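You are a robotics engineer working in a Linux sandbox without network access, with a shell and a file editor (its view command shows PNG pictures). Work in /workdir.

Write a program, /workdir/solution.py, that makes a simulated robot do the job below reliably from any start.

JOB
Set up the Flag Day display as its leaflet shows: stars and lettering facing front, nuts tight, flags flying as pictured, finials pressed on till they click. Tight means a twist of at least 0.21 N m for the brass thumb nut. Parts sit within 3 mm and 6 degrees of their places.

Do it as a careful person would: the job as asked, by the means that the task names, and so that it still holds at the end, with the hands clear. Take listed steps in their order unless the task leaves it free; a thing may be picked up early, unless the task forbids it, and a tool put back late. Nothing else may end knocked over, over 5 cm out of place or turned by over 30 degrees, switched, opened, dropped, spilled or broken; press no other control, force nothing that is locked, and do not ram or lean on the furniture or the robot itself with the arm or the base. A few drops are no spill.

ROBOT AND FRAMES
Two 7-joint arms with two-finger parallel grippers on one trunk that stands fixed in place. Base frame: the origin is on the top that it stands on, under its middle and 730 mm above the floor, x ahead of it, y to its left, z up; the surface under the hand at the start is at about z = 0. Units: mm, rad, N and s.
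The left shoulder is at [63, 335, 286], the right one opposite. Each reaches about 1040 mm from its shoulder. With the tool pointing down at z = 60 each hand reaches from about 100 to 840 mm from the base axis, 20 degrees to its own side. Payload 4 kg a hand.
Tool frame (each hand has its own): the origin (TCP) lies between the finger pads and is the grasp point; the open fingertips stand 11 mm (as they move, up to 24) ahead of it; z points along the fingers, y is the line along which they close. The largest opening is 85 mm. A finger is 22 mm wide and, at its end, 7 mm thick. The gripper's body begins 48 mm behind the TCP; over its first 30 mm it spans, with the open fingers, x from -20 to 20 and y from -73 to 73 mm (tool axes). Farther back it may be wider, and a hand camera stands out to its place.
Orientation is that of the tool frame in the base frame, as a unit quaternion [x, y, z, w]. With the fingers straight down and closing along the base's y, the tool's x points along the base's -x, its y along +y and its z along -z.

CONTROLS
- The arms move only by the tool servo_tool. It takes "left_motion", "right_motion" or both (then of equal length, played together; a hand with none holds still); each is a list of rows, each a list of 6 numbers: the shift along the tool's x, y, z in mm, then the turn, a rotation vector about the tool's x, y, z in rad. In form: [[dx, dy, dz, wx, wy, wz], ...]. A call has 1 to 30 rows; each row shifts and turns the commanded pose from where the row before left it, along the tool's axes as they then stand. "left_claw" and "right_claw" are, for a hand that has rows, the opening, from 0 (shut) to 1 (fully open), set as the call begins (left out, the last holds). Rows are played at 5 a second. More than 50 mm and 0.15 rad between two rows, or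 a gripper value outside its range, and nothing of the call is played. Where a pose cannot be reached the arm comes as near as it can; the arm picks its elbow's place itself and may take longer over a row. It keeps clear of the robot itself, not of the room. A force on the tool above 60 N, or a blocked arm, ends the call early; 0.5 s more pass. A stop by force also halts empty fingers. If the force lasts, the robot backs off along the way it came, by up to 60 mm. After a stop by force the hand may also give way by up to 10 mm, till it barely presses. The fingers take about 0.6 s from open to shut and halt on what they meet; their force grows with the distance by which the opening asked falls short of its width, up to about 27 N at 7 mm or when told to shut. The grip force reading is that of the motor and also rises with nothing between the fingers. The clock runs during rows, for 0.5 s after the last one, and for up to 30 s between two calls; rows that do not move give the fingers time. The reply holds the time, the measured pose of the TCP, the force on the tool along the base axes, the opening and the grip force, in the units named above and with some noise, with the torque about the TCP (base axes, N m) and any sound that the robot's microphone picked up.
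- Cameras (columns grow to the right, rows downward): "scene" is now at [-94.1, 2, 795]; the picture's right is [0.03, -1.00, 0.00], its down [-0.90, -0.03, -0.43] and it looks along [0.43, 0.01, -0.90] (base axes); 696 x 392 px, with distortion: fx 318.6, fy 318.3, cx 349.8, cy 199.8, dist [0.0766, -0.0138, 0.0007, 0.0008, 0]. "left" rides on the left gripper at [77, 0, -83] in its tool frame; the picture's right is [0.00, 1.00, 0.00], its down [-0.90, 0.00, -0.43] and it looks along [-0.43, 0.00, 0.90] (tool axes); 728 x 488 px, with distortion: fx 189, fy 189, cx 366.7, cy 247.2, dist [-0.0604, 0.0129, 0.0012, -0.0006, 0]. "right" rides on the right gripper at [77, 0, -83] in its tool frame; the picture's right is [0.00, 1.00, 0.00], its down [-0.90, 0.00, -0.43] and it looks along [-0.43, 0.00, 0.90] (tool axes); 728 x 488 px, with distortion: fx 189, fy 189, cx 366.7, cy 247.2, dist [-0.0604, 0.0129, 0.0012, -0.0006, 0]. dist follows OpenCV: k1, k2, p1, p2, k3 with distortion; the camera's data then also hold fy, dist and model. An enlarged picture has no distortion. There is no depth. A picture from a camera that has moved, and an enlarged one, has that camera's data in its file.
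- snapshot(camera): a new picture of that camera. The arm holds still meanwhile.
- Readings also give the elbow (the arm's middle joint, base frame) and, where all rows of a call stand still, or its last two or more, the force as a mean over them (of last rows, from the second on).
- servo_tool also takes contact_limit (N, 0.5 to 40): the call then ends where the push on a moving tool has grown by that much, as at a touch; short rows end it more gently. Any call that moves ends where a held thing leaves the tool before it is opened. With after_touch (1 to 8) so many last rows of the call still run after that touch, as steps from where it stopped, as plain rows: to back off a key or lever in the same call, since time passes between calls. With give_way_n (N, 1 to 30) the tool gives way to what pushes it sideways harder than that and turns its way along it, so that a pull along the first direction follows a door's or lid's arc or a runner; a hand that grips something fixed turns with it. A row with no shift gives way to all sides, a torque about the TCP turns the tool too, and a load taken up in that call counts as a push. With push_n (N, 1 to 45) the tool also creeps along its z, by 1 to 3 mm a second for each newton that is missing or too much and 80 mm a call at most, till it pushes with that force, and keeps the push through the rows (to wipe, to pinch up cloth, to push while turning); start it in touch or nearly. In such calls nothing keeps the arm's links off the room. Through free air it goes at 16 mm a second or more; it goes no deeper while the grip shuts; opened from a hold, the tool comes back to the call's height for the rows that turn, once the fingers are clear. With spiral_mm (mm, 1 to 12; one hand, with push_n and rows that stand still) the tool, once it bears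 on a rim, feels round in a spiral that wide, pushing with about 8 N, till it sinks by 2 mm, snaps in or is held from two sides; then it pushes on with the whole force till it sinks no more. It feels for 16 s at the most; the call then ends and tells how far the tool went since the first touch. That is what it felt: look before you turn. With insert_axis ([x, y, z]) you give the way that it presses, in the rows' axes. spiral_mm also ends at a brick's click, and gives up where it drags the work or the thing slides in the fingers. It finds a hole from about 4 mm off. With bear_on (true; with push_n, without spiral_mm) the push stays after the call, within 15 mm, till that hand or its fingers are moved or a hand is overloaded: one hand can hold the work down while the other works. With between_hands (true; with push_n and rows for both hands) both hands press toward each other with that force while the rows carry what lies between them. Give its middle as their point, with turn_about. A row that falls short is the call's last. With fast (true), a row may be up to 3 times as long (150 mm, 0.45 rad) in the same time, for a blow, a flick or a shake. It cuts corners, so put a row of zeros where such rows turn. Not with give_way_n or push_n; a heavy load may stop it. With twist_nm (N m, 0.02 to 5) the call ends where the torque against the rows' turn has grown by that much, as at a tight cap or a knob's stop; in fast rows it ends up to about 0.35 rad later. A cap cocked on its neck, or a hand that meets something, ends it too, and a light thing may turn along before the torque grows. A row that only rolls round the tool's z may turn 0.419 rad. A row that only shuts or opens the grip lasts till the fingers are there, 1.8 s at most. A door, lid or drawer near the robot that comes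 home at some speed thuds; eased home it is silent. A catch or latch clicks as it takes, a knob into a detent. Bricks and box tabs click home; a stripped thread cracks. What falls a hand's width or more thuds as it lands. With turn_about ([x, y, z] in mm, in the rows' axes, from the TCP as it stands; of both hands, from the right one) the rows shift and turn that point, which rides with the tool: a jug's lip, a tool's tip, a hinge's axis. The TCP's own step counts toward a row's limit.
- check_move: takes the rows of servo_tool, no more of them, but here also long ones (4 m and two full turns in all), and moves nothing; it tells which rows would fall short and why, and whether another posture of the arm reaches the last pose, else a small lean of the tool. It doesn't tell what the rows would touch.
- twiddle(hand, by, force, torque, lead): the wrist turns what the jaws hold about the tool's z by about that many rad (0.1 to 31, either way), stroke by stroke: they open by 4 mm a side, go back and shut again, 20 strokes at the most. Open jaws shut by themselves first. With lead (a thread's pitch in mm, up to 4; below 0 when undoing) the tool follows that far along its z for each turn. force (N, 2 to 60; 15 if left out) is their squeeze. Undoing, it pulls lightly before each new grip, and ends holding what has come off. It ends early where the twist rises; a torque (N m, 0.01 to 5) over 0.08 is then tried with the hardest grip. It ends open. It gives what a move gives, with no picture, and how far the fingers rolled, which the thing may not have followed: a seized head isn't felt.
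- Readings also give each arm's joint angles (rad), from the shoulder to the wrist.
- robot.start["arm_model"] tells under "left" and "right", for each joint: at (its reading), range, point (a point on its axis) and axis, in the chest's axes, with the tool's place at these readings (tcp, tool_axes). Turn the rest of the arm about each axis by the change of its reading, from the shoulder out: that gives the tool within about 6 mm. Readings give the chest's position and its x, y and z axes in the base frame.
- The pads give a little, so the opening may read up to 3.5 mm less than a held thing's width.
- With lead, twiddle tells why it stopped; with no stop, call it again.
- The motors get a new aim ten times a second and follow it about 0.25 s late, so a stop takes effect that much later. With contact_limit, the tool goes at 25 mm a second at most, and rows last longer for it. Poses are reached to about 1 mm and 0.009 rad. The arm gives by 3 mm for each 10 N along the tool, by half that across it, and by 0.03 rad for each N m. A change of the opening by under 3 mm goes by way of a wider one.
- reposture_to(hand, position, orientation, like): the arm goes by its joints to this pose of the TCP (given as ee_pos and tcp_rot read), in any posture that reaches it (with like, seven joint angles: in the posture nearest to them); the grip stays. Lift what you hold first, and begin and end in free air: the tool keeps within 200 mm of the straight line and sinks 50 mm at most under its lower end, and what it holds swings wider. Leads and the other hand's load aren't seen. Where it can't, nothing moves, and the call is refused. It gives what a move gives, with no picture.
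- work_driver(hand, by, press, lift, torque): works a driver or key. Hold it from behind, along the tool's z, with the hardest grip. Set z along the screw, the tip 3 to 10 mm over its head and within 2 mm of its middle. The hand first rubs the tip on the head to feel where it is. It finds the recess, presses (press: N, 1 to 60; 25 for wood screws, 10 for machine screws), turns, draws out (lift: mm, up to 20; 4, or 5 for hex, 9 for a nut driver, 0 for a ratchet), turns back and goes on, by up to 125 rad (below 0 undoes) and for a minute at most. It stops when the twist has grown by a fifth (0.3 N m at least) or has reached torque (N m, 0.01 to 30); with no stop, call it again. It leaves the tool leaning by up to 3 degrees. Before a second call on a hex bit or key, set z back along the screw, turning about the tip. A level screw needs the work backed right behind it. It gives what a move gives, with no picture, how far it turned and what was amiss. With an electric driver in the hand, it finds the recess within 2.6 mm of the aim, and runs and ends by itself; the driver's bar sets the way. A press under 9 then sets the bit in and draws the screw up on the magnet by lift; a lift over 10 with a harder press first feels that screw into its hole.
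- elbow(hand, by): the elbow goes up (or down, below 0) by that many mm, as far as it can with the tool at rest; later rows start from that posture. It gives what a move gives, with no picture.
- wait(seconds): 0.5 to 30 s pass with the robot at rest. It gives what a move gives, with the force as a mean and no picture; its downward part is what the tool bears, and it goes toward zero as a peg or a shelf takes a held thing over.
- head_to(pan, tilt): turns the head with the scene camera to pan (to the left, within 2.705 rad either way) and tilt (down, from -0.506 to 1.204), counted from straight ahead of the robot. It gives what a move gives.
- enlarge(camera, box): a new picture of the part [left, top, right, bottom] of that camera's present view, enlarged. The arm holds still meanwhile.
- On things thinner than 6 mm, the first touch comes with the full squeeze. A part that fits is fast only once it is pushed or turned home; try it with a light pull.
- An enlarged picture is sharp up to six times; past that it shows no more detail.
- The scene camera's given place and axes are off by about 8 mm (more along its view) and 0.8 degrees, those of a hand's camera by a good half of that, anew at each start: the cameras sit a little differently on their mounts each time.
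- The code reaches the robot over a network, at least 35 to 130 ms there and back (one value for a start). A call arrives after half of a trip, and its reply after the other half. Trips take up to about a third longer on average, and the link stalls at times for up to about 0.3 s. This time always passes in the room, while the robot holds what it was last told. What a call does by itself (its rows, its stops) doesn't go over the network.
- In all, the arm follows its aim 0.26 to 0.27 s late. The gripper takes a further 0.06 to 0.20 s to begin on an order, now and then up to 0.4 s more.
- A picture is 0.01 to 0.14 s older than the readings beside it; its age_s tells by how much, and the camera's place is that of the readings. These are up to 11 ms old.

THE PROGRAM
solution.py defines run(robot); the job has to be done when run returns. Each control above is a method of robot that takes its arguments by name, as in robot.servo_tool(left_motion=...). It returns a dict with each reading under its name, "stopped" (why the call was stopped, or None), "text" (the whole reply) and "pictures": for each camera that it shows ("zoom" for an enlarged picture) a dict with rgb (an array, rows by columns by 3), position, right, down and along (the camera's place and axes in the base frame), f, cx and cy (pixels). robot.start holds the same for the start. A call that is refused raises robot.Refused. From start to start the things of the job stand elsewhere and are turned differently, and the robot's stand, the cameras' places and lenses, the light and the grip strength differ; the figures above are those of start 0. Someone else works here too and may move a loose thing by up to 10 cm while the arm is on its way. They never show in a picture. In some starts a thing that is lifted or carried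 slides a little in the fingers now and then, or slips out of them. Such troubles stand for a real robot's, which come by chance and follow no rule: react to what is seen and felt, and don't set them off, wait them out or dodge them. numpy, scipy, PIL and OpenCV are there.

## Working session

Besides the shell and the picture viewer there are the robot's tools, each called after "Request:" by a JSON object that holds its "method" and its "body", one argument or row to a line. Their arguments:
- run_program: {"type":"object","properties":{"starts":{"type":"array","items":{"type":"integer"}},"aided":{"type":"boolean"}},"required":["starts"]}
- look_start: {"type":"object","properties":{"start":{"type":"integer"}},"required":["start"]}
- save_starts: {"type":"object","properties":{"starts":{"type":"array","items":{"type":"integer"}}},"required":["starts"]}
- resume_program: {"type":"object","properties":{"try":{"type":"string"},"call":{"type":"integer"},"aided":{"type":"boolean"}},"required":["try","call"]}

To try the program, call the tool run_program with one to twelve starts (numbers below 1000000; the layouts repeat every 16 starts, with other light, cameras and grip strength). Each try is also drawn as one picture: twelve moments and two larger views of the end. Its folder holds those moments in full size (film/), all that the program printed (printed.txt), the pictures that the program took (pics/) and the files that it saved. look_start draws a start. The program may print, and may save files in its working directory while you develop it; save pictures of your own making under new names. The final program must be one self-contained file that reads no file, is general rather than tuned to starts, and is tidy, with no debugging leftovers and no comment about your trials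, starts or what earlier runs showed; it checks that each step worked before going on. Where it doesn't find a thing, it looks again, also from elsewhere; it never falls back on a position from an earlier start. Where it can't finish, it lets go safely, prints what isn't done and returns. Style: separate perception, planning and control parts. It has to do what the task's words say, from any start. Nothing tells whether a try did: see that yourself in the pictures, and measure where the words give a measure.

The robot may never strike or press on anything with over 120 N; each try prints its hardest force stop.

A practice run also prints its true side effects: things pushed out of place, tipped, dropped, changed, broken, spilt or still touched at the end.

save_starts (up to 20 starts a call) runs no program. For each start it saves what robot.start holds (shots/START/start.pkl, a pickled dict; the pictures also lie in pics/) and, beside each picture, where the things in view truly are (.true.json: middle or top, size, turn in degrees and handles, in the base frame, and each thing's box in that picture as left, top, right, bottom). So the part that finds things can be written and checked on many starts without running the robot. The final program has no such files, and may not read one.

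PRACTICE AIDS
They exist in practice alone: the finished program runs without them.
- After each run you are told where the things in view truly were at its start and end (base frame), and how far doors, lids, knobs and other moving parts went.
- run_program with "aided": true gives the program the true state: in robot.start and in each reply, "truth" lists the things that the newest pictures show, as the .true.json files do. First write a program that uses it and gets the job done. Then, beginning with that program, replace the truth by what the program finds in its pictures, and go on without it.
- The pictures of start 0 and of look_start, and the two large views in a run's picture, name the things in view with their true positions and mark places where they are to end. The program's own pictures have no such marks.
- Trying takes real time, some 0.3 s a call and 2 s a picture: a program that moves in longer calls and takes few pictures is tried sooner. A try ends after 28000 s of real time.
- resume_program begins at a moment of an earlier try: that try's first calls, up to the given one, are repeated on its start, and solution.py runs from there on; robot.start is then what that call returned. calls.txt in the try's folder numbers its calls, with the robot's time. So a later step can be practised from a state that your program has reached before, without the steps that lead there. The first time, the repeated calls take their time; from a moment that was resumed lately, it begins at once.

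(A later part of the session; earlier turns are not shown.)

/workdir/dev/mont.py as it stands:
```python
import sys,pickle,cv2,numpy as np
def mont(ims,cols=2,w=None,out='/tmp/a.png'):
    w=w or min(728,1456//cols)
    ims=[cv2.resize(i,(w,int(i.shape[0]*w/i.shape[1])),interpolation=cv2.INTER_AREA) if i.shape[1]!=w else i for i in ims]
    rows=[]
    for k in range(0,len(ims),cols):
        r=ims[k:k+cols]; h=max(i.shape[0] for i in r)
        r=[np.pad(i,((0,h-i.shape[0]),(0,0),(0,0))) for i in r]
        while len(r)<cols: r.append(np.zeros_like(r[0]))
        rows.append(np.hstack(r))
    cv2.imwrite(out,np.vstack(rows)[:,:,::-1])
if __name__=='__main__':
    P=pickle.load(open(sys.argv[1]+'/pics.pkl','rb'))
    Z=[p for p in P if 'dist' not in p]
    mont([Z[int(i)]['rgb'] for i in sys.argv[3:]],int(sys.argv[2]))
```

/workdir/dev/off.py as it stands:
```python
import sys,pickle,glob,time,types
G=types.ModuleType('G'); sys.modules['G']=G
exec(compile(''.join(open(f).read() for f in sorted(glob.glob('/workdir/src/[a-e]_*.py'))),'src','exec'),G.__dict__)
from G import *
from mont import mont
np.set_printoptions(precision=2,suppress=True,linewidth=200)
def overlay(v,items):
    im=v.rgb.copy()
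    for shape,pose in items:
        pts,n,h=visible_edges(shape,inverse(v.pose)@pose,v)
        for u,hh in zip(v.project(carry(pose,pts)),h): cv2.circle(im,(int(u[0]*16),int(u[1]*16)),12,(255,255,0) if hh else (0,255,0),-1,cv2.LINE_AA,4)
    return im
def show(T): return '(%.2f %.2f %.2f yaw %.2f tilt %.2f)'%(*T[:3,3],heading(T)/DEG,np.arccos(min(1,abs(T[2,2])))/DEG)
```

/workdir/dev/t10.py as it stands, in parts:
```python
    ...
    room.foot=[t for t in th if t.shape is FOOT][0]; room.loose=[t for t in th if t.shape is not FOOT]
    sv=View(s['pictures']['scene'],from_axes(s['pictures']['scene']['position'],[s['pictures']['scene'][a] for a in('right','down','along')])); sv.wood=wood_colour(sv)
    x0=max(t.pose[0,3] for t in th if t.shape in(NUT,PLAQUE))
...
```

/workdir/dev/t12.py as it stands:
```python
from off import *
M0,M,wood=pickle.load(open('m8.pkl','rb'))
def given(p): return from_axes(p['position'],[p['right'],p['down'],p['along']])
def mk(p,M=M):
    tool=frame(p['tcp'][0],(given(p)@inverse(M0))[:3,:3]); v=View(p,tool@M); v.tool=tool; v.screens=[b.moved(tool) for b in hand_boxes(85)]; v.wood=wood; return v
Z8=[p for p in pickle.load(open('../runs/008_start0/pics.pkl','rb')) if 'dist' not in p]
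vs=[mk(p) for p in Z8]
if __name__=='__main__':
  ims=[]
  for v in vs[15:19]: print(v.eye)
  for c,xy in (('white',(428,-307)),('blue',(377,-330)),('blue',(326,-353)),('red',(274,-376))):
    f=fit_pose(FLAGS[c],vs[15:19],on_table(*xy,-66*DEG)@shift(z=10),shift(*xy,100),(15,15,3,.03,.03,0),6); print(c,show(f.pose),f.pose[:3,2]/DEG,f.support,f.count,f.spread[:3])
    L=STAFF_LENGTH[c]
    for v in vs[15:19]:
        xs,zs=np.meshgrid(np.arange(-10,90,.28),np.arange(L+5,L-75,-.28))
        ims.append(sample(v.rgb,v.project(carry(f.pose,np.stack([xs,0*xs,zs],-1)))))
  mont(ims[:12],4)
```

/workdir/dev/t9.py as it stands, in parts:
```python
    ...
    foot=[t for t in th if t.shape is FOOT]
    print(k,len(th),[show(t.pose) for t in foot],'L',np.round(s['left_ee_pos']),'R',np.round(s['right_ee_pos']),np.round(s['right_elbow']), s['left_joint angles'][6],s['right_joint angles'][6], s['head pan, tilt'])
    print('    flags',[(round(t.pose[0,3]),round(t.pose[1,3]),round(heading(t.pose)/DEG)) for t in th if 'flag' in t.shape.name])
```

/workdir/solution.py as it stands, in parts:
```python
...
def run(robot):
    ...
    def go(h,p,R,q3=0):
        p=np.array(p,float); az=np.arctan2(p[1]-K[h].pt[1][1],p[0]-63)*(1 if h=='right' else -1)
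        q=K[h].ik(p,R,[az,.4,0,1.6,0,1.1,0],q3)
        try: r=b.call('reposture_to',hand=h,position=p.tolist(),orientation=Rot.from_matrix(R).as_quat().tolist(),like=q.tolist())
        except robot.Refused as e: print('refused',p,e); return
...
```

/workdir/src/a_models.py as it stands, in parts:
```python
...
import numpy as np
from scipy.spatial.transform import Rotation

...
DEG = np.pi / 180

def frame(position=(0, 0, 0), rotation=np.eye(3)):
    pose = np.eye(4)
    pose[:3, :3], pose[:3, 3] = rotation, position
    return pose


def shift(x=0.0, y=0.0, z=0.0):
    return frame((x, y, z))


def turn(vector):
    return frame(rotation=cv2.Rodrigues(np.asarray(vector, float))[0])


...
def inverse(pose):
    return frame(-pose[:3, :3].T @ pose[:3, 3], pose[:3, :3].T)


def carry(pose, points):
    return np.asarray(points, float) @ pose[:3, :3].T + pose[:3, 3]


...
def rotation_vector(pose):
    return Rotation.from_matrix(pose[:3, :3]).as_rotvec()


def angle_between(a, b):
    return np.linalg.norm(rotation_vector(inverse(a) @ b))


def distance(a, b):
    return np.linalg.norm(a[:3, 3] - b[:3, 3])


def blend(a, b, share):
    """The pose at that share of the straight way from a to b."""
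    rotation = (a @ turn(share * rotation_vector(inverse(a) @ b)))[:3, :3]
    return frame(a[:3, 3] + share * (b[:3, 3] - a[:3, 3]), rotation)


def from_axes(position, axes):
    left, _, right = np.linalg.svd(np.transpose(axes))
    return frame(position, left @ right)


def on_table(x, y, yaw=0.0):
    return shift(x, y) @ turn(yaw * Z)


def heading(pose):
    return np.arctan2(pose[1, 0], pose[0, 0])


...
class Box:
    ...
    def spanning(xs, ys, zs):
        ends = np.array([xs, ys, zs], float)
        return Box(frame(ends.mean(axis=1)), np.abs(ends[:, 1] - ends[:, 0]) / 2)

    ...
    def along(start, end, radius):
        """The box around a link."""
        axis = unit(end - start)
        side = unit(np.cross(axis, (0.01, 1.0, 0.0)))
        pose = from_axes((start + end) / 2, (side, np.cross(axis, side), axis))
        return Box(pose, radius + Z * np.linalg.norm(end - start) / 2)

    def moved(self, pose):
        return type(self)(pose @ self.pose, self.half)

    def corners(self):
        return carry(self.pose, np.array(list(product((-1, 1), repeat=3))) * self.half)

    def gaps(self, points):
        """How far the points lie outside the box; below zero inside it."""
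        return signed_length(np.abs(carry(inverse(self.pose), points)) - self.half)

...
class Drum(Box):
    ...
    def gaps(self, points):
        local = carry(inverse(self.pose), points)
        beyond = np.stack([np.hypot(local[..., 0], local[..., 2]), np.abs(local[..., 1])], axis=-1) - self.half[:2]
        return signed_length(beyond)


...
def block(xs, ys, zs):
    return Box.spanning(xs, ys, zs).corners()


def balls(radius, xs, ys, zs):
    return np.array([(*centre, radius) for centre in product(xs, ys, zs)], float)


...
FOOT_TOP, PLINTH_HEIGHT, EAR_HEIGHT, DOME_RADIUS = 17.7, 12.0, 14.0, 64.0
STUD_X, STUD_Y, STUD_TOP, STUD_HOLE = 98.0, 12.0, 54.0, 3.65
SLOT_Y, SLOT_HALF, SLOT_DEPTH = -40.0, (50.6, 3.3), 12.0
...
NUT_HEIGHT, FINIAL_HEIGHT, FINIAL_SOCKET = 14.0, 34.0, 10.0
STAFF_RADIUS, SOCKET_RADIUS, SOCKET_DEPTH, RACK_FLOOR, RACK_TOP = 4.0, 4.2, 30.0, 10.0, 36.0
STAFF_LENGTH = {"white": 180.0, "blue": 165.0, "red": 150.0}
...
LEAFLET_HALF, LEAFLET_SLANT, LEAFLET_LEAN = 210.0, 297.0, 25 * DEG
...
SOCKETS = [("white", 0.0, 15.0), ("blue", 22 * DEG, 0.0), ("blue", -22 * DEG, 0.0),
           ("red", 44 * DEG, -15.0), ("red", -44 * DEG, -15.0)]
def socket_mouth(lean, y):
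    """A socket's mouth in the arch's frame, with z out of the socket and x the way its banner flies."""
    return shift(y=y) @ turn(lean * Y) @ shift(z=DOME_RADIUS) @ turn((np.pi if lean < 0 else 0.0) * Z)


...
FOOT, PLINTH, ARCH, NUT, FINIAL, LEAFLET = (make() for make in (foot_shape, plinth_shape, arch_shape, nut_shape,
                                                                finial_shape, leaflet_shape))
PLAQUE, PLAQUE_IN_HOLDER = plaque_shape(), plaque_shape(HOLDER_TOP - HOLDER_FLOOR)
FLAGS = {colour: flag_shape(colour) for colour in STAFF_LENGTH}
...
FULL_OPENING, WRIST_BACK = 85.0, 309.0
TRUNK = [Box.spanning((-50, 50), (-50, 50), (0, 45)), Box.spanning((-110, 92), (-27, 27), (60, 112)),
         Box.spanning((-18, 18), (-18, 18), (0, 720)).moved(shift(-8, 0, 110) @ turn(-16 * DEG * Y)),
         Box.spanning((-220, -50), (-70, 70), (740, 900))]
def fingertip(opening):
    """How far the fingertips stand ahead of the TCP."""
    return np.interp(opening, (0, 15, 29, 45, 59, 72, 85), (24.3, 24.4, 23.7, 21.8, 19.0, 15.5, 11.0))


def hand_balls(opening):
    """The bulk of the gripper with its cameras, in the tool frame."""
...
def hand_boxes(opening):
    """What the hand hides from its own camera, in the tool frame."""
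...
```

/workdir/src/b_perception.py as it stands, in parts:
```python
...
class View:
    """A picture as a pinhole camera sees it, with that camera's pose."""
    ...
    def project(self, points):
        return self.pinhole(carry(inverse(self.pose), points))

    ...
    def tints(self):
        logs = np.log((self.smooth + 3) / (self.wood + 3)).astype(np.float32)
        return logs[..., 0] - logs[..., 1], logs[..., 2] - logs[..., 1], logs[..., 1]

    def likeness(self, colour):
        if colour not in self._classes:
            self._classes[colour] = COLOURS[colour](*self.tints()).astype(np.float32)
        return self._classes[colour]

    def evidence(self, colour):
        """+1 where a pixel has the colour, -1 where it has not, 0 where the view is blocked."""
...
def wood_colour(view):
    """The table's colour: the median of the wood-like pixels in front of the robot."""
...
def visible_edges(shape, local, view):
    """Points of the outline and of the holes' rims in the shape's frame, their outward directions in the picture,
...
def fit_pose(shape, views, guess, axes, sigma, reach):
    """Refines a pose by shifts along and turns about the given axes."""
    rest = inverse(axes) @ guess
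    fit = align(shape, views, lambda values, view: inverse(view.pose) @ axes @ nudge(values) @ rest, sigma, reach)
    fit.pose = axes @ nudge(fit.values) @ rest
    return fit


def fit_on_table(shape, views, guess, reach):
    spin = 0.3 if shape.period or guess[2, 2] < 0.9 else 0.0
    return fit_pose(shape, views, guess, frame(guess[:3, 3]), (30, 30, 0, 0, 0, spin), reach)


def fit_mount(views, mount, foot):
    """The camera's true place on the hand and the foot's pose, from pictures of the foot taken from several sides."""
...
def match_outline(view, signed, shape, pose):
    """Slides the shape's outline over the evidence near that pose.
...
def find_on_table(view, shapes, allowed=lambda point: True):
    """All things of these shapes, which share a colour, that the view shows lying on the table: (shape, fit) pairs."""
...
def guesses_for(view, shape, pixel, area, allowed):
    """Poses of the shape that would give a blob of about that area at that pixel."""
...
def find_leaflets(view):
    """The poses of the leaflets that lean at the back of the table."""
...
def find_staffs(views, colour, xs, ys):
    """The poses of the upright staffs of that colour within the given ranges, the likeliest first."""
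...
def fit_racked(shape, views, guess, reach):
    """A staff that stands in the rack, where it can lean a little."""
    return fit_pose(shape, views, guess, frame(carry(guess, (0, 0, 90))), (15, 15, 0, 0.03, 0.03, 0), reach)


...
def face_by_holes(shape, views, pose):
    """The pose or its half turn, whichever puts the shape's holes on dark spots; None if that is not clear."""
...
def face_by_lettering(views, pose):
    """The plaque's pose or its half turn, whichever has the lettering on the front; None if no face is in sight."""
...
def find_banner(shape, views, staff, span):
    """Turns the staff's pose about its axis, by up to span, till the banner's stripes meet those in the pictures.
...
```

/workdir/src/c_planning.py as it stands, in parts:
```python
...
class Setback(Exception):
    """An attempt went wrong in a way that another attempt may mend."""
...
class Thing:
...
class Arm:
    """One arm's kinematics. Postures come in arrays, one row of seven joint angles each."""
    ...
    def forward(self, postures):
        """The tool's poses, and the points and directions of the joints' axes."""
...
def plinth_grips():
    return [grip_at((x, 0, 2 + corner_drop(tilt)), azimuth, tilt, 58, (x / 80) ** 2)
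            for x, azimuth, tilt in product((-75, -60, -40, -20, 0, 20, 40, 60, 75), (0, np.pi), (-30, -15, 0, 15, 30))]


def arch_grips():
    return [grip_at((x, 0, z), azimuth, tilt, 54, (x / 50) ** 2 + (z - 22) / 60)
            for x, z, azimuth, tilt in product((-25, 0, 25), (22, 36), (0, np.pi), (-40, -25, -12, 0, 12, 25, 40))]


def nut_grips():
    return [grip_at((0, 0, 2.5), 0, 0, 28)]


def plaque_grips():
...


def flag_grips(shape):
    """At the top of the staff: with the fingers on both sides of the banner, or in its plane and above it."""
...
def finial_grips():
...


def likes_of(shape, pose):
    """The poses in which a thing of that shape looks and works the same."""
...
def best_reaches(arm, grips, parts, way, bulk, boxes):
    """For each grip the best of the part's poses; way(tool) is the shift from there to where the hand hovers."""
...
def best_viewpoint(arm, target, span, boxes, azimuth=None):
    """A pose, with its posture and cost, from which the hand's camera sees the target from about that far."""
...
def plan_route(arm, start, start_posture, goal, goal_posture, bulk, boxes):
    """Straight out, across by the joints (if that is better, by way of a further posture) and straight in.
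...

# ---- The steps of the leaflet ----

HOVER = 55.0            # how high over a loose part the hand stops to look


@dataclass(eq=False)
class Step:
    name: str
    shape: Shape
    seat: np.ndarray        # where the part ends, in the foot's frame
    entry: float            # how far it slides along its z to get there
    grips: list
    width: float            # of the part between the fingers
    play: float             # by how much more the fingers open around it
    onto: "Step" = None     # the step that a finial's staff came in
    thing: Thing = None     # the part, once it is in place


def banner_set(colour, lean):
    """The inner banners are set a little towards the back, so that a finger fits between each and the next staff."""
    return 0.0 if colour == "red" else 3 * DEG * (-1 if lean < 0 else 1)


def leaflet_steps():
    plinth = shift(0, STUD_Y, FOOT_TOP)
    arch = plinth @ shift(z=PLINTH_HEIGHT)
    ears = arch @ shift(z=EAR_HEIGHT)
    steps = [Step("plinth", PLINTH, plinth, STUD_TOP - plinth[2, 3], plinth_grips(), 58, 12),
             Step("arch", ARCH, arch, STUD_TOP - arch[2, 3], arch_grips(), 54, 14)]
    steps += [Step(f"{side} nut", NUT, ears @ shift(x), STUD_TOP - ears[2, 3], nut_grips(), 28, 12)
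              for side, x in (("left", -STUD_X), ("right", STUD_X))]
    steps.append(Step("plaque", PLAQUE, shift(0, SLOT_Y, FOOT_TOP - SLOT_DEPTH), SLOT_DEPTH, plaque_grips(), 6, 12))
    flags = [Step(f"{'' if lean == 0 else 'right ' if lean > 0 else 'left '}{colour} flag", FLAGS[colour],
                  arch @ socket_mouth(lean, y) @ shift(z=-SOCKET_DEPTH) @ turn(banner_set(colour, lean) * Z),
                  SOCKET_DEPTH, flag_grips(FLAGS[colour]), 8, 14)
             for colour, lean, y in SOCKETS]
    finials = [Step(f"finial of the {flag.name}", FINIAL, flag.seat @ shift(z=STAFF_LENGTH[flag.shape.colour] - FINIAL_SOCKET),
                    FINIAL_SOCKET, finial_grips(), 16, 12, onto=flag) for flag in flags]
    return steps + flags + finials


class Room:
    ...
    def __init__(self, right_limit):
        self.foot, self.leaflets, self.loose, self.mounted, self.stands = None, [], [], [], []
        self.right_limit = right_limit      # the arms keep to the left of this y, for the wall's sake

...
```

```bash
cd /workdir; python3 - <<'E'
p='src/c_planning.py'; s=open(p).read()
a=s.index('# ---- The steps of the leaflet')
s=s[:a]+'''# ---- The steps of the leaflet ----

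HOVER = 55.0        # how high over a loose part the hand stops to look


@dataclass(eq=False)
class Step:
    name: str
    shape: Shape
    base: "Step"            # the step of the part that this one goes on
    seat: np.ndarray        # where the part ends, in the frame of that part
    entry: float = 0.0      # how far it slides along its z to get there
    grips: list = None
    width: float = 0.0      # of the part between the fingers
    play: float = 12.0      # by how much more the fingers open around it
    thing: Thing = None     # the part, once it is in place

    def goal(self):
        return self.base.thing.pose @ self.seat


def banner_set(colour, lean):
    """The inner banners are set a little towards the back, so that a finger fits between each and the next staff."""
    return 0.0 if colour == "red" else 3 * DEG * (-1 if lean < 0 else 1)


def leaflet_steps():
    """The foot's step, and the others in the leaflet's order; the steps of one list may be taken in any order."""
    ear_top = FOOT_TOP + PLINTH_HEIGHT + EAR_HEIGHT
    foot = Step("foot", FOOT, None, None)
    plinth = Step("plinth", PLINTH, foot, shift(0, STUD_Y, FOOT_TOP), STUD_TOP - FOOT_TOP, plinth_grips(), 58)
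    arch = Step("arch", ARCH, foot, shift(0, STUD_Y, ear_top - EAR_HEIGHT), STUD_TOP - ear_top + EAR_HEIGHT, arch_grips(), 54)
    nuts = [Step(f"{side} nut", NUT, foot, shift(x, STUD_Y, ear_top), STUD_TOP - ear_top, nut_grips(), 28)
            for side, x in (("left", -STUD_X), ("right", STUD_X))]
    plaque = Step("plaque", PLAQUE, foot, shift(0, SLOT_Y, FOOT_TOP - SLOT_DEPTH), SLOT_DEPTH, plaque_grips(), 6)
    flags = [Step(f"{'' if lean == 0 else 'right ' if lean > 0 else 'left '}{colour} flag", FLAGS[colour], arch,
                  socket_mouth(lean, y) @ shift(z=-SOCKET_DEPTH) @ turn(banner_set(colour, lean) * Z), SOCKET_DEPTH,
                  flag_grips(FLAGS[colour]), 8, 14) for colour, lean, y in SOCKETS]
    finials = [Step(f"finial of the {flag.name}", FINIAL, flag, shift(z=STAFF_LENGTH[flag.shape.colour] - FINIAL_SOCKET),
                    FINIAL_SOCKET, finial_grips(), 16) for flag in reversed(flags)]
    return foot, [[plinth], [arch], nuts, [plaque], flags[:1], flags[1:3], flags[3:], finials]


class Room:
    """What is known of the table: the foot, the loose and the mounted parts, and what else is in the way."""

    def __init__(self, right_limit):
        self.foot, self.leaflets, self.loose, self.mounted, self.stands = None, [], [], [], []
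        self.right_limit = right_limit      # the arms keep to the left of this y, for the wall's sake

    def things(self):
        return ([self.foot] if self.foot else []) + self.leaflets + self.loose + self.mounted

    def boxes(self, without=None):
        far = (-2000, 2000)
        boxes = TRUNK + self.stands + [Box.spanning(far, far, (-500, -2)), Box.spanning(far, (-2000, self.right_limit), far)]
        if self.foot is None:
            return boxes + [Box.spanning((120, 900), far, (0, 200)), Box.spanning((610, 900), far, (0, 270))]
        boxes.append(Box.spanning((60, 900), (self.foot.pose[1, 3] + 520, 2000), (0, 80)))
        return boxes + [box for thing in self.things() if thing is not without for box in thing.boxes()]

    def move_foot(self, pose):
        """Takes a new measure of the foot; what is mounted on it goes along."""
        motion = pose @ inverse(self.foot.pose)
        for thing in [self.foot] + self.mounted:
            thing.pose = motion @ thing.pose


@dataclass(eq=False)
class Plan:
    arm: Arm
    step: Step
    thing: Thing
    grip: np.ndarray
    pick: Reach
    cost: float


def pick_reaches(arm, step, grips, pose, boxes):
    """Parts in a holder are approached from straight above, the others along the fingers."""
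    def way(tool):
        return HOVER * (Z if pose[2, 3] > 2 else -tool[:3, 2])

    return best_reaches(arm, grips, likes_of(step.shape, pose), way, hand_balls(step.width + step.play), boxes)


def seat_reaches(arm, step, grips, boxes):
    way = (step.entry + 20) * step.goal()[:3, 2]
    return best_reaches(arm, grips, likes_of(step.shape, step.goal()), lambda tool: way, hand_balls(step.width), boxes)


def plan_stage(arms, tolls, steps, things, room):
    """Shares out the things among steps that take the same kind of part, and plans the first of these steps.
    tolls tells for each arm what it costs to bring it into play."""
    grips = steps[0].grips
    tools, plans = [grip.tool for grip in grips], {}
    for arm, other in zip(arms, reversed(arms)):
        parked = other.boxes(other.parked)
        seats = [seat_reaches(arm, step, tools, room.boxes() + parked) for step in steps]
        picks = [pick_reaches(arm, steps[0], tools, thing.pose, room.boxes(without=thing) + parked) for thing in things]
        for (i, step), (j, thing) in product(enumerate(steps), enumerate(things)):
            costs = [grip.cost + pick.cost + seat.cost for grip, pick, seat in zip(grips, picks[j], seats[i])]
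            best = int(np.argmin(costs))
            plan = Plan(arm, step, thing, tools[best], picks[j][best], costs[best] + tolls[arm.side])
            plans[i, j] = min(plan, plans.get((i, j), plan), key=lambda option: option.cost)
    table = np.array([[min(plans[i, j].cost, 100.0) for j in range(len(things))] for i in range(len(steps))])
    chosen = [plans[pair] for pair in zip(*linear_sum_assignment(table)) if np.isfinite(plans[pair].cost)]
    if not chosen:
        raise Setback(f"no way to take a part for the {steps[0].name} and seat it")
    return min(chosen, key=lambda plan: tolls[plan.arm.side])


def carried_bulk(shape, in_hand, opening):
    held = shape.balls.copy()
    held[:, :3] = carry(in_hand, held[:, :3])
    return np.vstack([hand_balls(opening), held])
'''
open(p,'w').write(s)
p='src/a_models.py'; s=open(p).read()
s=s.replace("from scipy.spatial.transform","from scipy.optimize import linear_sum_assignment\nfrom scipy.spatial.transform")
open(p,'w').write(s)
E
cat > src/d_control.py <<'E'


# ======================================================================================
# Control
# ======================================================================================

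STILL = [0.0] * 6


class Link:
    """Calls the robot and keeps its newest readings."""

    def __init__(self, robot):
        self.robot, self.readings = robot, dict(robot.start)

    def call(self, control, **arguments):
        try:
            reply = getattr(self.robot, control)(**arguments)
        except self.robot.Refused as refusal:
            raise Setback(f"{control} was refused: {refusal}") from refusal
        self.readings.update(reply)
        return reply


def stated_pose(picture):
    return from_axes(picture["position"], (picture["right"], picture["down"], picture["along"]))


class Camera:
    def __init__(self, link, name):
        self.link, self.name = link, name
        self.first = link.readings["pictures"][name]
        self.wood = None

    def take(self, pose, points):
        """A picture, enlarged so that it just holds the points if any are given; pose is where the camera is."""
        if points is None:
            return self.link.call("snapshot", camera=self.name)["pictures"][self.name]
        local = carry(inverse(pose), points)
        rays = np.c_[np.clip(local[:, :2] / np.maximum(local[:, 2:], 1.0), -2, 2), np.ones(len(local))]
        lens = np.array([[self.first["f"], 0, self.first["cx"]], [0, self.first["fy"], self.first["cy"]], [0, 0, 1]])
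        pixels = cv2.projectPoints(rays, np.zeros(3), np.zeros(3), lens, np.asarray(self.first["dist"], float))[0][:, 0]
        size = np.array(self.first["rgb"].shape[1::-1])
        low, high = np.clip(pixels.min(axis=0), 0, size), np.clip(pixels.max(axis=0), 0, size)
        span = size * np.clip(((high - low) / size).max(), 1 / 6, 1)
        corner = np.clip((low + high - span) / 2, 0, size - span)
        return self.link.call("enlarge", camera=self.name, box=[int(n) for n in (*corner, *(corner + span))])["pictures"]["zoom"]

    def view(self, picture, pose):
        view = View(picture, pose)
        if self.wood is None:
            self.wood = wood_colour(view)
        view.wood = self.wood
        return view


class Head:
    def __init__(self, link):
        self.link, self.camera = link, Camera(link, "scene")

    def look(self, pan):
        self.link.call("head_to", pan=float(pan), tilt=1.05)
        picture = self.camera.take(None, None)
        return self.camera.view(picture, stated_pose(picture))


def rows_between(start, goal, pace):
    """Rows of servo_tool for the straight way between two poses, at most pace mm each."""
    count = int(np.ceil(max(distance(start, goal) / pace, angle_between(start, goal) / 0.12, 1e-3)))
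    poses = [blend(start, goal, share) for share in np.linspace(0, 1, count + 1)]
    steps = [inverse(a) @ b for a, b in zip(poses, poses[1:])]
    return [[float(value) for value in (*step[:3, 3], *rotation_vector(step))] for step in steps]


class Hand:
    """One arm with its gripper and its camera."""

    def __init__(self, link, side):
        self.link, self.side, self.camera = link, side, Camera(link, side)
        self.arm = Arm(side, link.readings["arm_model"][side], from_axes(link.readings["chest position"], link.readings["chest axes"]))
        self.stated_mount = inverse(self.arm.forward(self.posture[None])[0][0]) @ stated_pose(self.camera.first)
        self.mount, self.calibrated = self.stated_mount, False
        self.load, self.in_hand = None, None        # the shape that is held, and its pose in the tool frame

    def reading(self, name):
        return np.array(self.link.readings[f"{self.side}_{name}"], float)

    @property
    def tool(self):
        return frame(self.reading("ee_pos"), Rotation.from_quat(self.reading("tcp_rot")).as_matrix())

    @property
    def posture(self):
        return self.reading("joint angles")

    @property
    def opening(self):
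        return float(self.reading("gripper_width"))

    def bulk(self):
        return carried_bulk(self.load, self.in_hand, self.opening) if self.load else hand_balls(self.opening)

    def look(self, points=None, screens=()):
        """A view of the points. The picture's axes tell the tool's turn more finely than its reading does."""
        picture = self.camera.take(self.tool @ self.mount, points)
        tool = frame(self.reading("ee_pos"), (stated_pose(picture) @ inverse(self.stated_mount))[:3, :3])
        view = self.camera.view(picture, tool @ self.mount)
        view.tool, view.screens = tool, [box.moved(tool) for box in hand_boxes(self.opening)] + list(screens)
        return view

    def play(self, rows, opening=None, **options):
        if opening is not None:
            options[f"{self.side}_claw"] = float(np.clip(opening / FULL_OPENING, 0, 1))
        reply = self.link.call("servo_tool", **{f"{self.side}_motion": rows}, **options)
        if reply["stopped"] and "contact_limit" not in options:
            raise Setback(f"the {self.side} arm was stopped: {reply['stopped']}")
        return reply

    def glide(self, goal, pace=30.0, opening=None):
        """Goes straight to the pose."""
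        rows = rows_between(self.tool, goal, pace) + [STILL]
        for first in range(0, len(rows), 30):
            self.play(rows[first:first + 30], opening)
        if distance(self.tool, goal) > 12:
            raise Setback(f"the {self.side} arm fell short of its goal")

    def settle(self, goal, tolerance=0.3):
        """Glides to the pose and takes out what is left of the error."""
        for _ in range(5):
            if max(distance(self.tool, goal), 100 * angle_between(self.tool, goal)) < tolerance:
                break
            self.glide(goal, 15.0)

    def feel_towards(self, goal, force, pace=5.0, **options):
        """Goes straight towards the pose till it is there or meets that force. Returns the reply."""
        rows = rows_between(self.tool, goal, max(pace, distance(self.tool, goal) / 28))
        return self.play(rows, contact_limit=force, **options)

    def swing(self, posture):
        tool = self.arm.forward(posture[None])[0][0]
        reply = self.link.call("reposture_to", hand=self.side, position=tool[:3, 3].tolist(), like=posture.tolist(),
                               orientation=Rotation.from_matrix(tool[:3, :3]).as_quat().tolist())
        if reply["stopped"] or distance(self.tool, tool) > 12:
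            raise Setback(f"the {self.side} arm did not get across: {reply['stopped']}")

    def travel(self, goal, posture, boxes):
        """Takes the tool, with what it holds, around the boxes to the pose."""
        if np.abs(posture - self.posture).max() < 0.12 and distance(self.tool, goal) < 25:
            return self.glide(goal)
        route = plan_route(self.arm, self.tool, self.posture, goal, posture, self.bulk(), boxes)
        out = self.arm.forward(route[:1])[0][0]
        if distance(self.tool, out) > 5:
            self.glide(out)
        for stop in route[1:]:
            self.swing(stop)
        if distance(self.tool, goal) > 3:
            self.glide(goal)

    def set_fingers(self, opening):
        if abs(opening - self.opening) > 1.5:
            self.play([STILL] * 2, opening)

    def squeeze(self):
        self.play([STILL] * 3, 0.0)

    def holds(self, width):
        return width - 4.5 < self.opening < width + 2.5
E
cat > src/e_job.py <<'E'


# ======================================================================================
# The job
# ======================================================================================

ATTEMPTS = 4


def around(pose, shape, margin):
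    """The corners of the room that the shape takes in that pose, and a margin."""
    points = carry(pose, np.vstack([box.corners() for box in shape.boxes]))
    return np.vstack([points + margin * way for way in np.vstack([np.eye(3), -np.eye(3)])])


def square(centre, half, top=0.0):
    return block((centre[0] - half, centre[0] + half), (centre[1] - half, centre[1] + half), (0, top))


class Job:
    def __init__(self, robot):
        self.link = Link(robot)
        self.head, self.hands = Head(self.link), {side: Hand(self.link, side) for side in ("left", "right")}
        self.hand = None        # the hand that is at work; the other one is parked
        right = self.hands["right"]
        self.room = Room(min(-430.0, right.tool[1, 3] - 60))
        self.foot, self.stages = leaflet_steps()

    # ---- Getting about ----

    def obstacles(self, hand, without=None):
        other = next(other for other in self.hands.values() if other is not hand)
        return self.room.boxes(without) + other.arm.boxes(other.posture)

    def park(self, hand):
        if np.abs(hand.posture - hand.arm.parked)[:6].max() > 0.1:
            posture = np.append(hand.arm.parked[:6], 0.0)
            hand.travel(hand.arm.forward(posture[None])[0][0], posture, self.obstacles(hand))

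    def take_over(self, side):
        """Brings that hand into play."""
        if self.hand is not self.hands[side]:
            if self.hand:
                self.park(self.hand)
            self.hand = self.hands[side]
        if not self.hand.calibrated:
            self.calibrate()

    def go_to_view(self, target, span, azimuth=None):
        tool, posture, cost = best_viewpoint(self.hand.arm, target, span, self.obstacles(self.hand), azimuth)
        if not np.isfinite(cost):
            raise Setback("no place to look from")
        self.hand.travel(tool, posture, self.obstacles(self.hand))

    # ---- Looking ----

    def screens(self):
        return TRUNK + [box for leaflet in self.room.leaflets for box in leaflet.boxes()[:1]]

    def find_foot(self):
        """Finds the foot and the leaflets with the head's camera."""
        for pan in (-0.15, 0.3, -0.6):
            view = self.head.look(pan)
            leaflets = [Thing(LEAFLET, pose) for pose in find_leaflets(view)]
            view.screens = TRUNK + [box for hand in self.hands.values() for box in hand.arm.boxes(hand.posture)]
            view.screens += [leaflet.boxes()[0] for leaflet in leaflets]
            fits = [fit for _, fit in find_on_table(view, [FOOT], lambda point: 100 < point[0] < 650)]
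            if fits and leaflets:
                self.foot.thing = self.room.foot = Thing(FOOT, max(fits, key=lambda fit: fit.count).pose)
                self.room.leaflets = leaflets
                return
        raise Setback("the foot is not in sight")

    def calibrate(self):
        """Measures where the hand's camera really sits, and where the foot is, from views around the foot."""
        hand, foot, views = self.hand, self.room.foot, []
        hand.set_fingers(FULL_OPENING)
        for offset, azimuth in ((0, -90), (-75, 180), (75, 180), (0, 90)):
            self.go_to_view(foot.pose[:3, 3] + offset * Y, 260, azimuth * DEG)
            if hand.camera.wood is None:
                hand.look()
            mounted = [box for thing in self.room.mounted for box in thing.boxes()]
            views.append(hand.look(around(foot.pose, FOOT, 30), self.screens() + mounted))
        guesses = [fit.pose for view in views[1:3] for _, fit in find_on_table(view, [FOOT])] if not self.room.mounted else []
        guess = min(guesses, key=lambda pose: distance(pose, foot.pose), default=foot.pose)
        fit, mount = fit_mount(views, hand.mount, guess)
        for view in views:
            view.pose = view.tool @ mount
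        pose = face_by_holes(FOOT, views, fit.pose) if not self.room.mounted else fit.pose
        if not fit.holds(0.6) or pose is None:
            raise Setback("the foot is not clear in the pictures")
        fit, hand.mount = fit_mount(views, mount, pose)
        hand.calibrated = True
        self.room.move_foot(fit.pose)

    def note(self, shape, fit, views):
        """Enters a loose part that was seen, or sharpens what is known of it."""
        pose = fit.pose
        if shape is ARCH:
            pose = face_by_holes(ARCH, views, pose)
        if shape is PLAQUE:
            pose = face_by_lettering(views, pose)
        known = [thing for thing in self.room.loose if thing.shape is shape and distance(thing.pose, fit.pose) < 15]
        if pose is not None and all(thing.certainty < fit.count for thing in known):
            self.room.loose = [thing for thing in self.room.loose if thing not in known] + [Thing(shape, pose, fit.count)]

    def on_free_table(self, point):
        in_front = all(carry(inverse(leaflet.pose), point)[1] < 0 or abs(carry(inverse(leaflet.pose), point)[0]) > LEAFLET_HALF
                       for leaflet in self.room.leaflets)
        return in_front and 30 < point[0] < 720 and self.room.foot.boxes()[0].gaps(point) > 5

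    def scan(self, centre):
        """Looks at the table around that spot and notes the loose parts on it."""
        self.go_to_view(centre, 330)
        view = self.hand.look(square(centre, 170), self.screens())
        for shapes in ([PLINTH], [ARCH], [NUT, FINIAL], [PLAQUE_IN_HOLDER]):
            for shape, fit in find_on_table(view, shapes, self.on_free_table):
                self.note(PLAQUE if shape is PLAQUE_IN_HOLDER else shape, fit, [view])
        return view

    def survey(self):
        foot = self.room.foot.pose[:3, 3]
        for dx, dy in ((110, 0), (-130, 0), (-40, 250)):
            self.scan(foot + (dx, dy, 0))
        self.scan_rack()

    def scan_rack(self):
        centre = self.room.foot.pose[:3, 3] - 260 * Y
        views = []
        for dx in (130, -130):
            self.go_to_view(centre + (dx, 60, 100), 300)
            views.append(self.hand.look(square(centre, 190, 190), self.screens()))
        xs, ys = np.arange(80, 620, 2.0), np.arange(centre[1] - 200, centre[1] + 130, 2.0)
        self.room.loose = [thing for thing in self.room.loose if thing.shape not in FLAGS.values()]
        for colour, shape in FLAGS.items():
            for fit in find_staffs(views, colour, xs, ys):
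                pose, agreement = find_banner(shape, views, fit.pose, 60 * DEG)
                trace("staff", colour, pose, fit.support, fit.count, agreement)
                if agreement > 0.4:
                    self.room.loose.append(Thing(shape, pose, fit.count))
                    self.room.stands.append(Box.spanning((-28, 28), (-40, 40), (0, RACK_TOP)).moved(on_table(*pose[:2, 3], heading(pose))))
                    self.room.right_limit = min(self.room.right_limit, pose[1, 3] - 130)

    # ---- One step ----

    def fetch(self, plan):
        """Picks the part up."""
        hand, step, thing = self.hand, plan.step, plan.thing
        hand.set_fingers(step.width + step.play)
        hand.travel(plan.pick.hover, plan.pick.posture, self.obstacles(hand))
        view = hand.look(around(thing.pose, step.shape, 12), self.screens())
        if step.shape in FLAGS.values():
            fit = fit_racked(step.shape, [view], plan.pick.part, 6)
        else:
            fit = fit_on_table(PLAQUE_IN_HOLDER if step.shape is PLAQUE else step.shape, [view], plan.pick.part, 8)
        trace("pick", step.name, plan.pick.part, fit, show=(view, step.shape, fit.pose))
        if not fit.holds(0.4):
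            raise Setback(f"the part for the {step.name} is not where it was")
        goal = fit.pose @ plan.grip
        hand.feel_towards(shift(z=1.0) @ goal, 6.0)
        hand.settle(goal, 0.6)
        hand.squeeze()
        if not hand.holds(step.width):
            raise Setback(f"the fingers missed the part for the {step.name}")
        self.room.loose.remove(thing)
        hand.load, hand.in_hand = step.shape, inverse(plan.grip)
        trace("gripped", inverse(plan.grip) @ inverse(inverse(hand.tool) @ fit.pose))
        hand.glide(frame((12 if fit.pose[2, 3] < 2 else 36) * fit.pose[:3, 2]) @ hand.tool, 10.0)

    def measure_grip(self, step):
        hand = self.hand
        if not hand.holds(step.width):
            raise Setback(f"the {step.name} slipped out of the fingers")
        view = hand.look(around(hand.tool @ hand.in_hand, step.shape, 8))
        pads = view.tool @ shift(z=fingertip(step.width) - 8)
        fit = fit_pose(step.shape, [view], view.tool @ hand.in_hand, pads, (3, 0.7, 3, 0.01, 0.06, 0.005), 6)
        trace("in hand", fit, show=(view, step.shape, fit.pose))
        if not fit.holds(0.4):
            raise Setback(f"the {step.name} is not seen in the fingers")
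        hand.in_hand = inverse(view.tool) @ fit.pose

    def measure_base(self, step):
        hand, base = self.hand, step.base.thing
        screens = [box.moved(hand.tool @ hand.in_hand) for box in step.shape.boxes]
        if base.shape is FOOT:
            screens += [box for thing in self.room.mounted for box in thing.boxes()]
        if base.shape in FLAGS.values():
            view = hand.look(square(step.goal()[:3, 3], 25) + step.goal()[2, 3] * Z, screens)
            fit = fit_pose(base.shape, [view], base.pose, base.pose @ shift(z=SOCKET_DEPTH / 2), (0.3, 0.3, 0, 0.015, 0.015, 0), 4)
        else:
            view = hand.look(around(base.pose, base.shape, 10), screens)
            fit = fit_pose(base.shape, [view], base.pose, base.pose, (1, 1, 0, 0, 0, 0.01), 4)
        trace("base", fit, show=(view, base.shape, fit.pose))
        if not fit.holds(0.4):
            raise Setback(f"the {step.base.name} is not where it was")
        if base.shape is FOOT:
            self.room.move_foot(fit.pose)
        base.pose = fit.pose

    def height_left(self, goal):
        """How far the held part still is from that seat, along its way in."""
        return (inverse(goal) @ self.hand.tool @ self.hand.in_hand)[2, 3]

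    def mount(self, step):
        hand = self.hand
        reach = seat_reaches(hand.arm, step, [inverse(hand.in_hand)], self.obstacles(hand))[0]
        like = inverse(step.goal()) @ reach.part
        hand.travel(reach.hover, reach.posture, self.obstacles(hand))
        self.measure_grip(step)
        self.measure_base(step)
        goal = step.goal() @ like

        def tool_at(height):
            return goal @ shift(z=height) @ inverse(hand.in_hand)

        checkpoint(self, step=step, goal=goal)
        hand.settle(tool_at(step.entry + 3))
        hand.feel_towards(tool_at(-3 if step.shape in (PLINTH, ARCH, NUT) else -12), 5.0, 2.0)
        trace("touch", inverse(goal) @ hand.tool @ hand.in_hand)
        if step.shape is NUT:
            self.link.call("twiddle", hand=hand.side, by=31, force=15, torque=0.3, lead=1.0)
            trace("twiddled", inverse(goal) @ hand.tool @ hand.in_hand)
        else:
            for force in (10.0, 15.0):
                hand.feel_towards(frame(-6 * goal[:3, 2]) @ hand.tool, force, 1.0)
                trace("pressed", inverse(goal) @ hand.tool @ hand.in_hand)
                if step.shape is not FINIAL:
                    break
        hand.set_fingers(step.width + 4)
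        hand.load = None
        hand.glide(frame(45 * goal[:3, 2]) @ hand.tool, 10.0)
        step.thing = Thing(step.shape, step.goal())
        self.room.mounted.append(step.thing)

    def do_stage(self, steps):
        while todo := [step for step in steps if step.thing is None]:
            checkpoint(self)
            things = [thing for thing in self.room.loose if thing.shape is todo[0].shape]
            tolls = {side: 0.0 if hand is self.hand else 0.25 if hand.calibrated else 0.5 for side, hand in self.hands.items()}
            plan = plan_stage([hand.arm for hand in self.hands.values()], tolls, todo, things, self.room)
            trace("plan", plan.step.name, plan.arm.side, plan.cost, plan.grip)
            self.take_over(plan.arm.side)
            self.fetch(plan)
            self.mount(plan.step)

    def prepare(self):
        for hand in self.hands.values():
            self.park(hand)
        self.find_foot()
        self.take_over("right")
        self.survey()
        for thing in self.room.things():
            trace(thing.shape.name, thing.pose, thing.certainty)

    def do_all(self):
        if self.room.foot is None:
            self.prepare()
        for steps in self.stages:
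            self.do_stage(steps)
        self.park(self.hand)


def run(robot):
    try:
        Job(robot).do_all()
    except Setback as setback:
        print(f"Not done: {setback}")
E
cat > dev/tail.py <<'E'


# ---------------- development only ----------------
import os as _os, pickle as _pickle, time as _time, traceback as _tb, sys as _sys
_LOG = open('log.txt', 'w', buffering=1); _N = [0, 0]; _T0 = _time.time()
def _f(a):
    if isinstance(a, Fit): return 'fit[sup %.2f n %d v %s mr %s sd %s]' % (a.support, a.count, np.round(a.values[:3], 2), np.round(a.values[3:6] * 1e3, 1), np.round(a.spread[:3], 2))
    if isinstance(a, np.ndarray) and a.shape == (4, 4): return '<%.2f %.2f %.2f | %.2f %.2f %.2f>' % (*a[:3, 3], *(Rotation.from_matrix(a[:3, :3]).as_euler('xyz') / DEG))
    if isinstance(a, np.ndarray): return str(np.round(a, 2).tolist())
    if isinstance(a, (float, np.floating)): return '%.2f' % a
    return str(a)
def trace(*a, show=None):
    tag = ''
    if show:
        v, shape, pose = show; im = v.rgb.copy()
        pts, n, h = visible_edges(shape, inverse(v.pose) @ pose, v)
        for u, hh in zip(v.project(carry(pose, pts)), h): cv2.circle(im, (int(u[0] * 16), int(u[1] * 16)), 12, (255, 255, 0) if hh else (0, 255, 0), -1, cv2.LINE_AA, 4)
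        _N[1] += 1; tag = ' @o%03d' % _N[1]; cv2.imwrite('o%03d.jpg' % _N[1], im[:, :, ::-1], [1, 90])
    _LOG.write('* ' + ' '.join(_f(x) for x in a) + tag + '\n')
_SHAPES = {s.name: s for s in [FOOT, PLINTH, ARCH, NUT, FINIAL, LEAFLET, PLAQUE, *FLAGS.values()]}
def _state(job):
    steps = [job.foot] + [s for st in job.stages for s in st]; T = job.room.things()
    ix = lambda t: T.index(t) if t in T else None
    return dict(things=[(t.shape.name, t.pose, t.certainty) for t in T], steps={s.name: ix(s.thing) for s in steps},
                room={k: [ix(t) for t in getattr(job.room, k)] for k in ('leaflets', 'loose', 'mounted')},
                stands=[(b.pose, b.half) for b in job.room.stands], limit=job.room.right_limit, hand=job.hand.side, wood=job.head.camera.wood,
                hands={s: (h.stated_mount, h.mount, h.calibrated, h.camera.wood, h.load and h.load.name, h.in_hand) for s, h in job.hands.items()},
                readings={k: v for k, v in job.link.readings.items() if k != 'pictures'}, start=job.link.robot.first)
def checkpoint(job, step=None, **extra):
    _pickle.dump((_state(job), step and step.name, extra), open('state_%d.pkl' % _N[0], 'wb')); _LOG.write('# checkpoint %d\n' % _N[0])
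def _restore(robot, path):
    S, stepname, extra = _pickle.load(open(path, 'rb')); now = robot.start; robot.start = robot.first = S['start']
    job = Job(robot); job.link.readings.update(S['readings']); job.link.readings.update({k: v for k, v in now.items() if k != 'pictures'})
    T = [Thing(_SHAPES[n], p, c) for n, p, c in S['things']]; job.room.foot = T[0]
    for k, v in S['room'].items(): setattr(job.room, k, [T[i] for i in v])
    steps = {s.name: s for s in [job.foot] + [s for st in job.stages for s in st]}
    for n, i in S['steps'].items(): steps[n].thing = None if i is None else T[i]
    job.room.stands = [Box(*b) for b in S['stands']]; job.room.right_limit = S['limit']; job.hand = job.hands[S['hand']]; job.head.camera.wood = S['wood']
    for s, (sm, m, c, w, l, ih) in S['hands'].items():
        h = job.hands[s]; h.stated_mount, h.mount, h.calibrated, h.camera.wood, h.load, h.in_hand = sm, m, c, w, l and _SHAPES[l], ih
    return job, steps.get(stepname), extra
class _Spy:
    def __init__(s, r): s.r, s.start, s.first, s.Refused = r, r.start, r.start, r.Refused
    def __getattr__(s, name):
        def call(**k):
            side = k.get('hand') or ('left' if 'left_motion' in k else 'right'); rows = k.get(side + '_motion')
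            a = {x: (round(y, 2) if isinstance(y, float) else y) for x, y in k.items() if 'motion' not in x and x not in ('position', 'orientation', 'like', 'hand')}
            try: r = getattr(s.r, name)(**k)
            except s.Refused as e: _LOG.write('REFUSED %s %s %s\n' % (name, k, e)); raise
            _N[0] += 1; line = '%d %s %s' % (_N[0], name[:5], a or '')
            if rows: line += ' %dr%s' % (len(rows), _f(np.sum(rows, axis=0)[:3]))
            if side + '_ee_pos' in r and name not in ('head_to',):
                line += ' %s t%.0f p%s F%s w%s' % (side[0], r['clock'], r[side + '_ee_pos'], r[side + '_force'], r[side + '_gripper_width'])
                if 'like' in k: line += ' dq%.2f' % np.abs(np.array(k['like']) - r[side + '_joint angles']).max()
                known = tuple(x + ':' for x in r)
                line += ' ' + ' | '.join(l for l in r['text'].split('\n') if l.strip() and not l.startswith(known))
                line += ''.join(' %s=%s' % (x, r[x]) for x in r if r[x] is not None and x not in ('text', 'pictures', 'clock', 'truth') and not x.startswith(('left_', 'right_', 'chest', 'head ')))
            _LOG.write(line.replace('np.float64', '') + '\n'); return r
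        return call
_look = Hand.look
def _keep(self, *a, **k):
    v = _look(self, *a, **k); trace('view', _N[0])
    _pickle.dump(dict(png=cv2.imencode('.png', v.rgb)[1], pose=v.pose, f=v.f, centre=v.centre, wood=v.wood, tool=v.tool, opening=self.opening, in_hand=self.in_hand,
                      screens=[(type(b).__name__, b.pose, b.half) for b in v.screens]), open('v%d.pkl' % _N[0], 'wb')); return v
Hand.look = _keep
_run = run
def run(robot):
    spy = _Spy(robot)
    try:
        if RESUME:
            _N[0] = int(RESUME.split('_')[-1][:-4]); job, step, extra = _restore(spy, RESUME)
            experiment(job, step, **extra)
        else: _run(spy)
    except Exception: _LOG.write(_tb.format_exc()); print(_tb.format_exc()[-600:])
    _LOG.write('END real %.0f s\n' % (_time.time() - _T0))
def experiment(job, step, **extra): job.do_all()
RESUME = None
E
cat > dev/build.sh <<'E'
#!/bin/bash
# build.sh [state.pkl [experiment.py]]
cd /workdir; cat src/[a-e]_*.py dev/tail.py > solution.py
[ -n "$1" ] && echo "RESUME = '/workdir/runs/$1'" >> solution.py
[ -n "$2" ] && cat dev/$2 >> solution.py
python3 -m py_compile solution.py && echo built
E
chmod +x dev/build.sh
cat >> dev/off.py <<'E'
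G.trace=lambda *a,**k: None
G.checkpoint=G.trace
def load(run,n):
    d=pickle.load(open(f'/workdir/runs/{run}/v{n}.pkl','rb'))
    v=View(dict(rgb=cv2.imdecode(d['png'],1),f=d['f'],cx=d['centre'][0],cy=d['centre'][1]),d['pose']); v.wood,v.tool,v.opening,v.in_hand=d['wood'],d['tool'],d['opening'],d['in_hand']
    v.screens=[getattr(G,k)(p,h) for k,p,h in d['screens']]; return v
E
cat > dev/t14.py <<'E'
from t12 import *
P=pickle.load(open('../runs/007_start0/pics.pkl','rb'))
for v,sh,xy in ((vs[9],FINIAL,(230,-45)),(vs[10],FINIAL,(230,-45)),(vs[14],NUT,(487,-169)),(vs[12],NUT,(490,74)),(mk(P[6]),FINIAL,(230,-45)),(mk(P[7]),FINIAL,(230,-45))):
    s=v.evidence('gold'); n,l,st,c=cv2.connectedComponentsWithStats((s>.2).astype(np.uint8))
    print('view f',v.f)
    for b in sorted(range(1,n),key=lambda k:-st[k,4])[:4]:
        for g in guesses_for(v,sh,c[b],st[b,4],lambda p:True):
            m=match_outline(v,s,sh,g); f=fit_on_table(sh,[v],m[0],3); print('  ',st[b,4],show(g),show(m[0]),np.round(m[1:],2),show(f.pose),round(f.support,2),f.count)
E
cd dev; python3 t14.py
```

```text
view f 2057.0
   27924 (208.00 4.52 0.00 yaw 0.00 tilt 0.00) (205.49 5.28 -0.00 yaw 0.00 tilt 0.00) [26376.63     0.89     1.  ] (205.28 5.23 -0.00 yaw 0.00 tilt 0.00) 0.4 54
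view f 1790.5
   38281 (207.53 5.26 0.00 yaw 0.00 tilt 0.00) (205.69 5.29 -0.00 yaw 0.00 tilt 0.00) [35403.04     0.85     1.  ] (205.85 5.21 -0.00 yaw 0.00 tilt 0.00) 0.5 76
view f 2473.8
   75596 (488.60 -170.77 0.00 yaw 0.00 tilt 0.00) (488.60 -170.77 -0.00 yaw 0.00 tilt 0.00) [62853.      0.7     1. ] (488.97 -171.87 -0.00 yaw 0.00 tilt 0.00) 0.28 58
view f 1709.2
   83072 (489.47 -170.42 0.00 yaw 0.00 tilt 0.00) (488.75 -169.37 0.00 yaw 0.00 tilt 0.00) [69330.48     0.71     1.  ] (487.71 -168.90 0.00 yaw 0.00 tilt 0.00) 0.33 73
view f 354.3
   1012 (489.42 70.29 0.00 yaw 0.00 tilt 0.00) (492.90 70.10 0.00 yaw 0.00 tilt 0.00) [610.05   0.95   0.11] (494.52 69.86 0.00 yaw 0.00 tilt 0.00) 0.58 14
   851 (487.17 -169.33 0.00 yaw 0.00 tilt 0.00) (488.57 -164.81 0.00 yaw 0.00 tilt 0.00) [413.42   0.96  -0.06] (487.25 -162.96 0.00 yaw 0.00 tilt 0.00) 0.67 16
   194 (222.40 70.53 0.00 yaw 0.00 tilt 0.00) (221.10 72.03 0.00 yaw 0.00 tilt 0.00) [122.82   0.45   1.  ] (220.67 73.02 0.00 yaw 0.00 tilt 0.00) 1.0 16
   161 (209.06 3.42 0.00 yaw 0.00 tilt 0.00) (207.72 4.86 0.00 yaw 0.00 tilt 0.00) [93.78  0.4   1.  ] (207.41 5.13 0.00 yaw 0.00 tilt 0.00) 0.94 15
view f 356.2
   193 (222.25 70.51 0.00 yaw 0.00 tilt 0.00) (220.96 72.01 0.00 yaw 0.00 tilt 0.00) [117.09   0.42   1.  ] (220.52 72.98 0.00 yaw 0.00 tilt 0.00) 1.0 16
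   160 (208.58 3.69 0.00 yaw 0.00 tilt 0.00) (207.24 5.13 0.00 yaw 0.00 tilt 0.00) [88.27  0.37  1.  ] (206.85 5.47 0.00 yaw 0.00 tilt 0.00) 0.94 15
   141 (232.33 -45.93 0.00 yaw 0.00 tilt 0.00) (231.05 -44.59 0.00 yaw 0.00 tilt 0.00) [63.34  0.28  1.  ] (231.78 -45.34 0.00 yaw 0.00 tilt 0.00) 0.93 14
   140 (186.57 -49.78 0.00 yaw 0.00 tilt 0.00) (183.78 -49.49 0.00 yaw 0.00 tilt 0.00) [68.43  0.31  1.  ] (184.51 -48.76 0.00 yaw 0.00 tilt 0.00) 1.0 13
```

```bash
cd /workdir/dev; cat > t15.py <<'E'
from t12 import *
P=pickle.load(open('../runs/007_start0/pics.pkl','rb'))
ims=[]
for v in (mk(P[6]),vs[14],vs[10]):
    r,b,l=v.tints()
    ims+=[v.rgb,np.repeat((v.likeness('gold')*255).astype(np.uint8)[...,None],3,2),cv2.applyColorMap(np.clip(-b*200,0,255).astype(np.uint8),cv2.COLORMAP_JET)[...,::-1]]
mont(ims,3)
E
python3 t15.py
```

```text
(no output)
```

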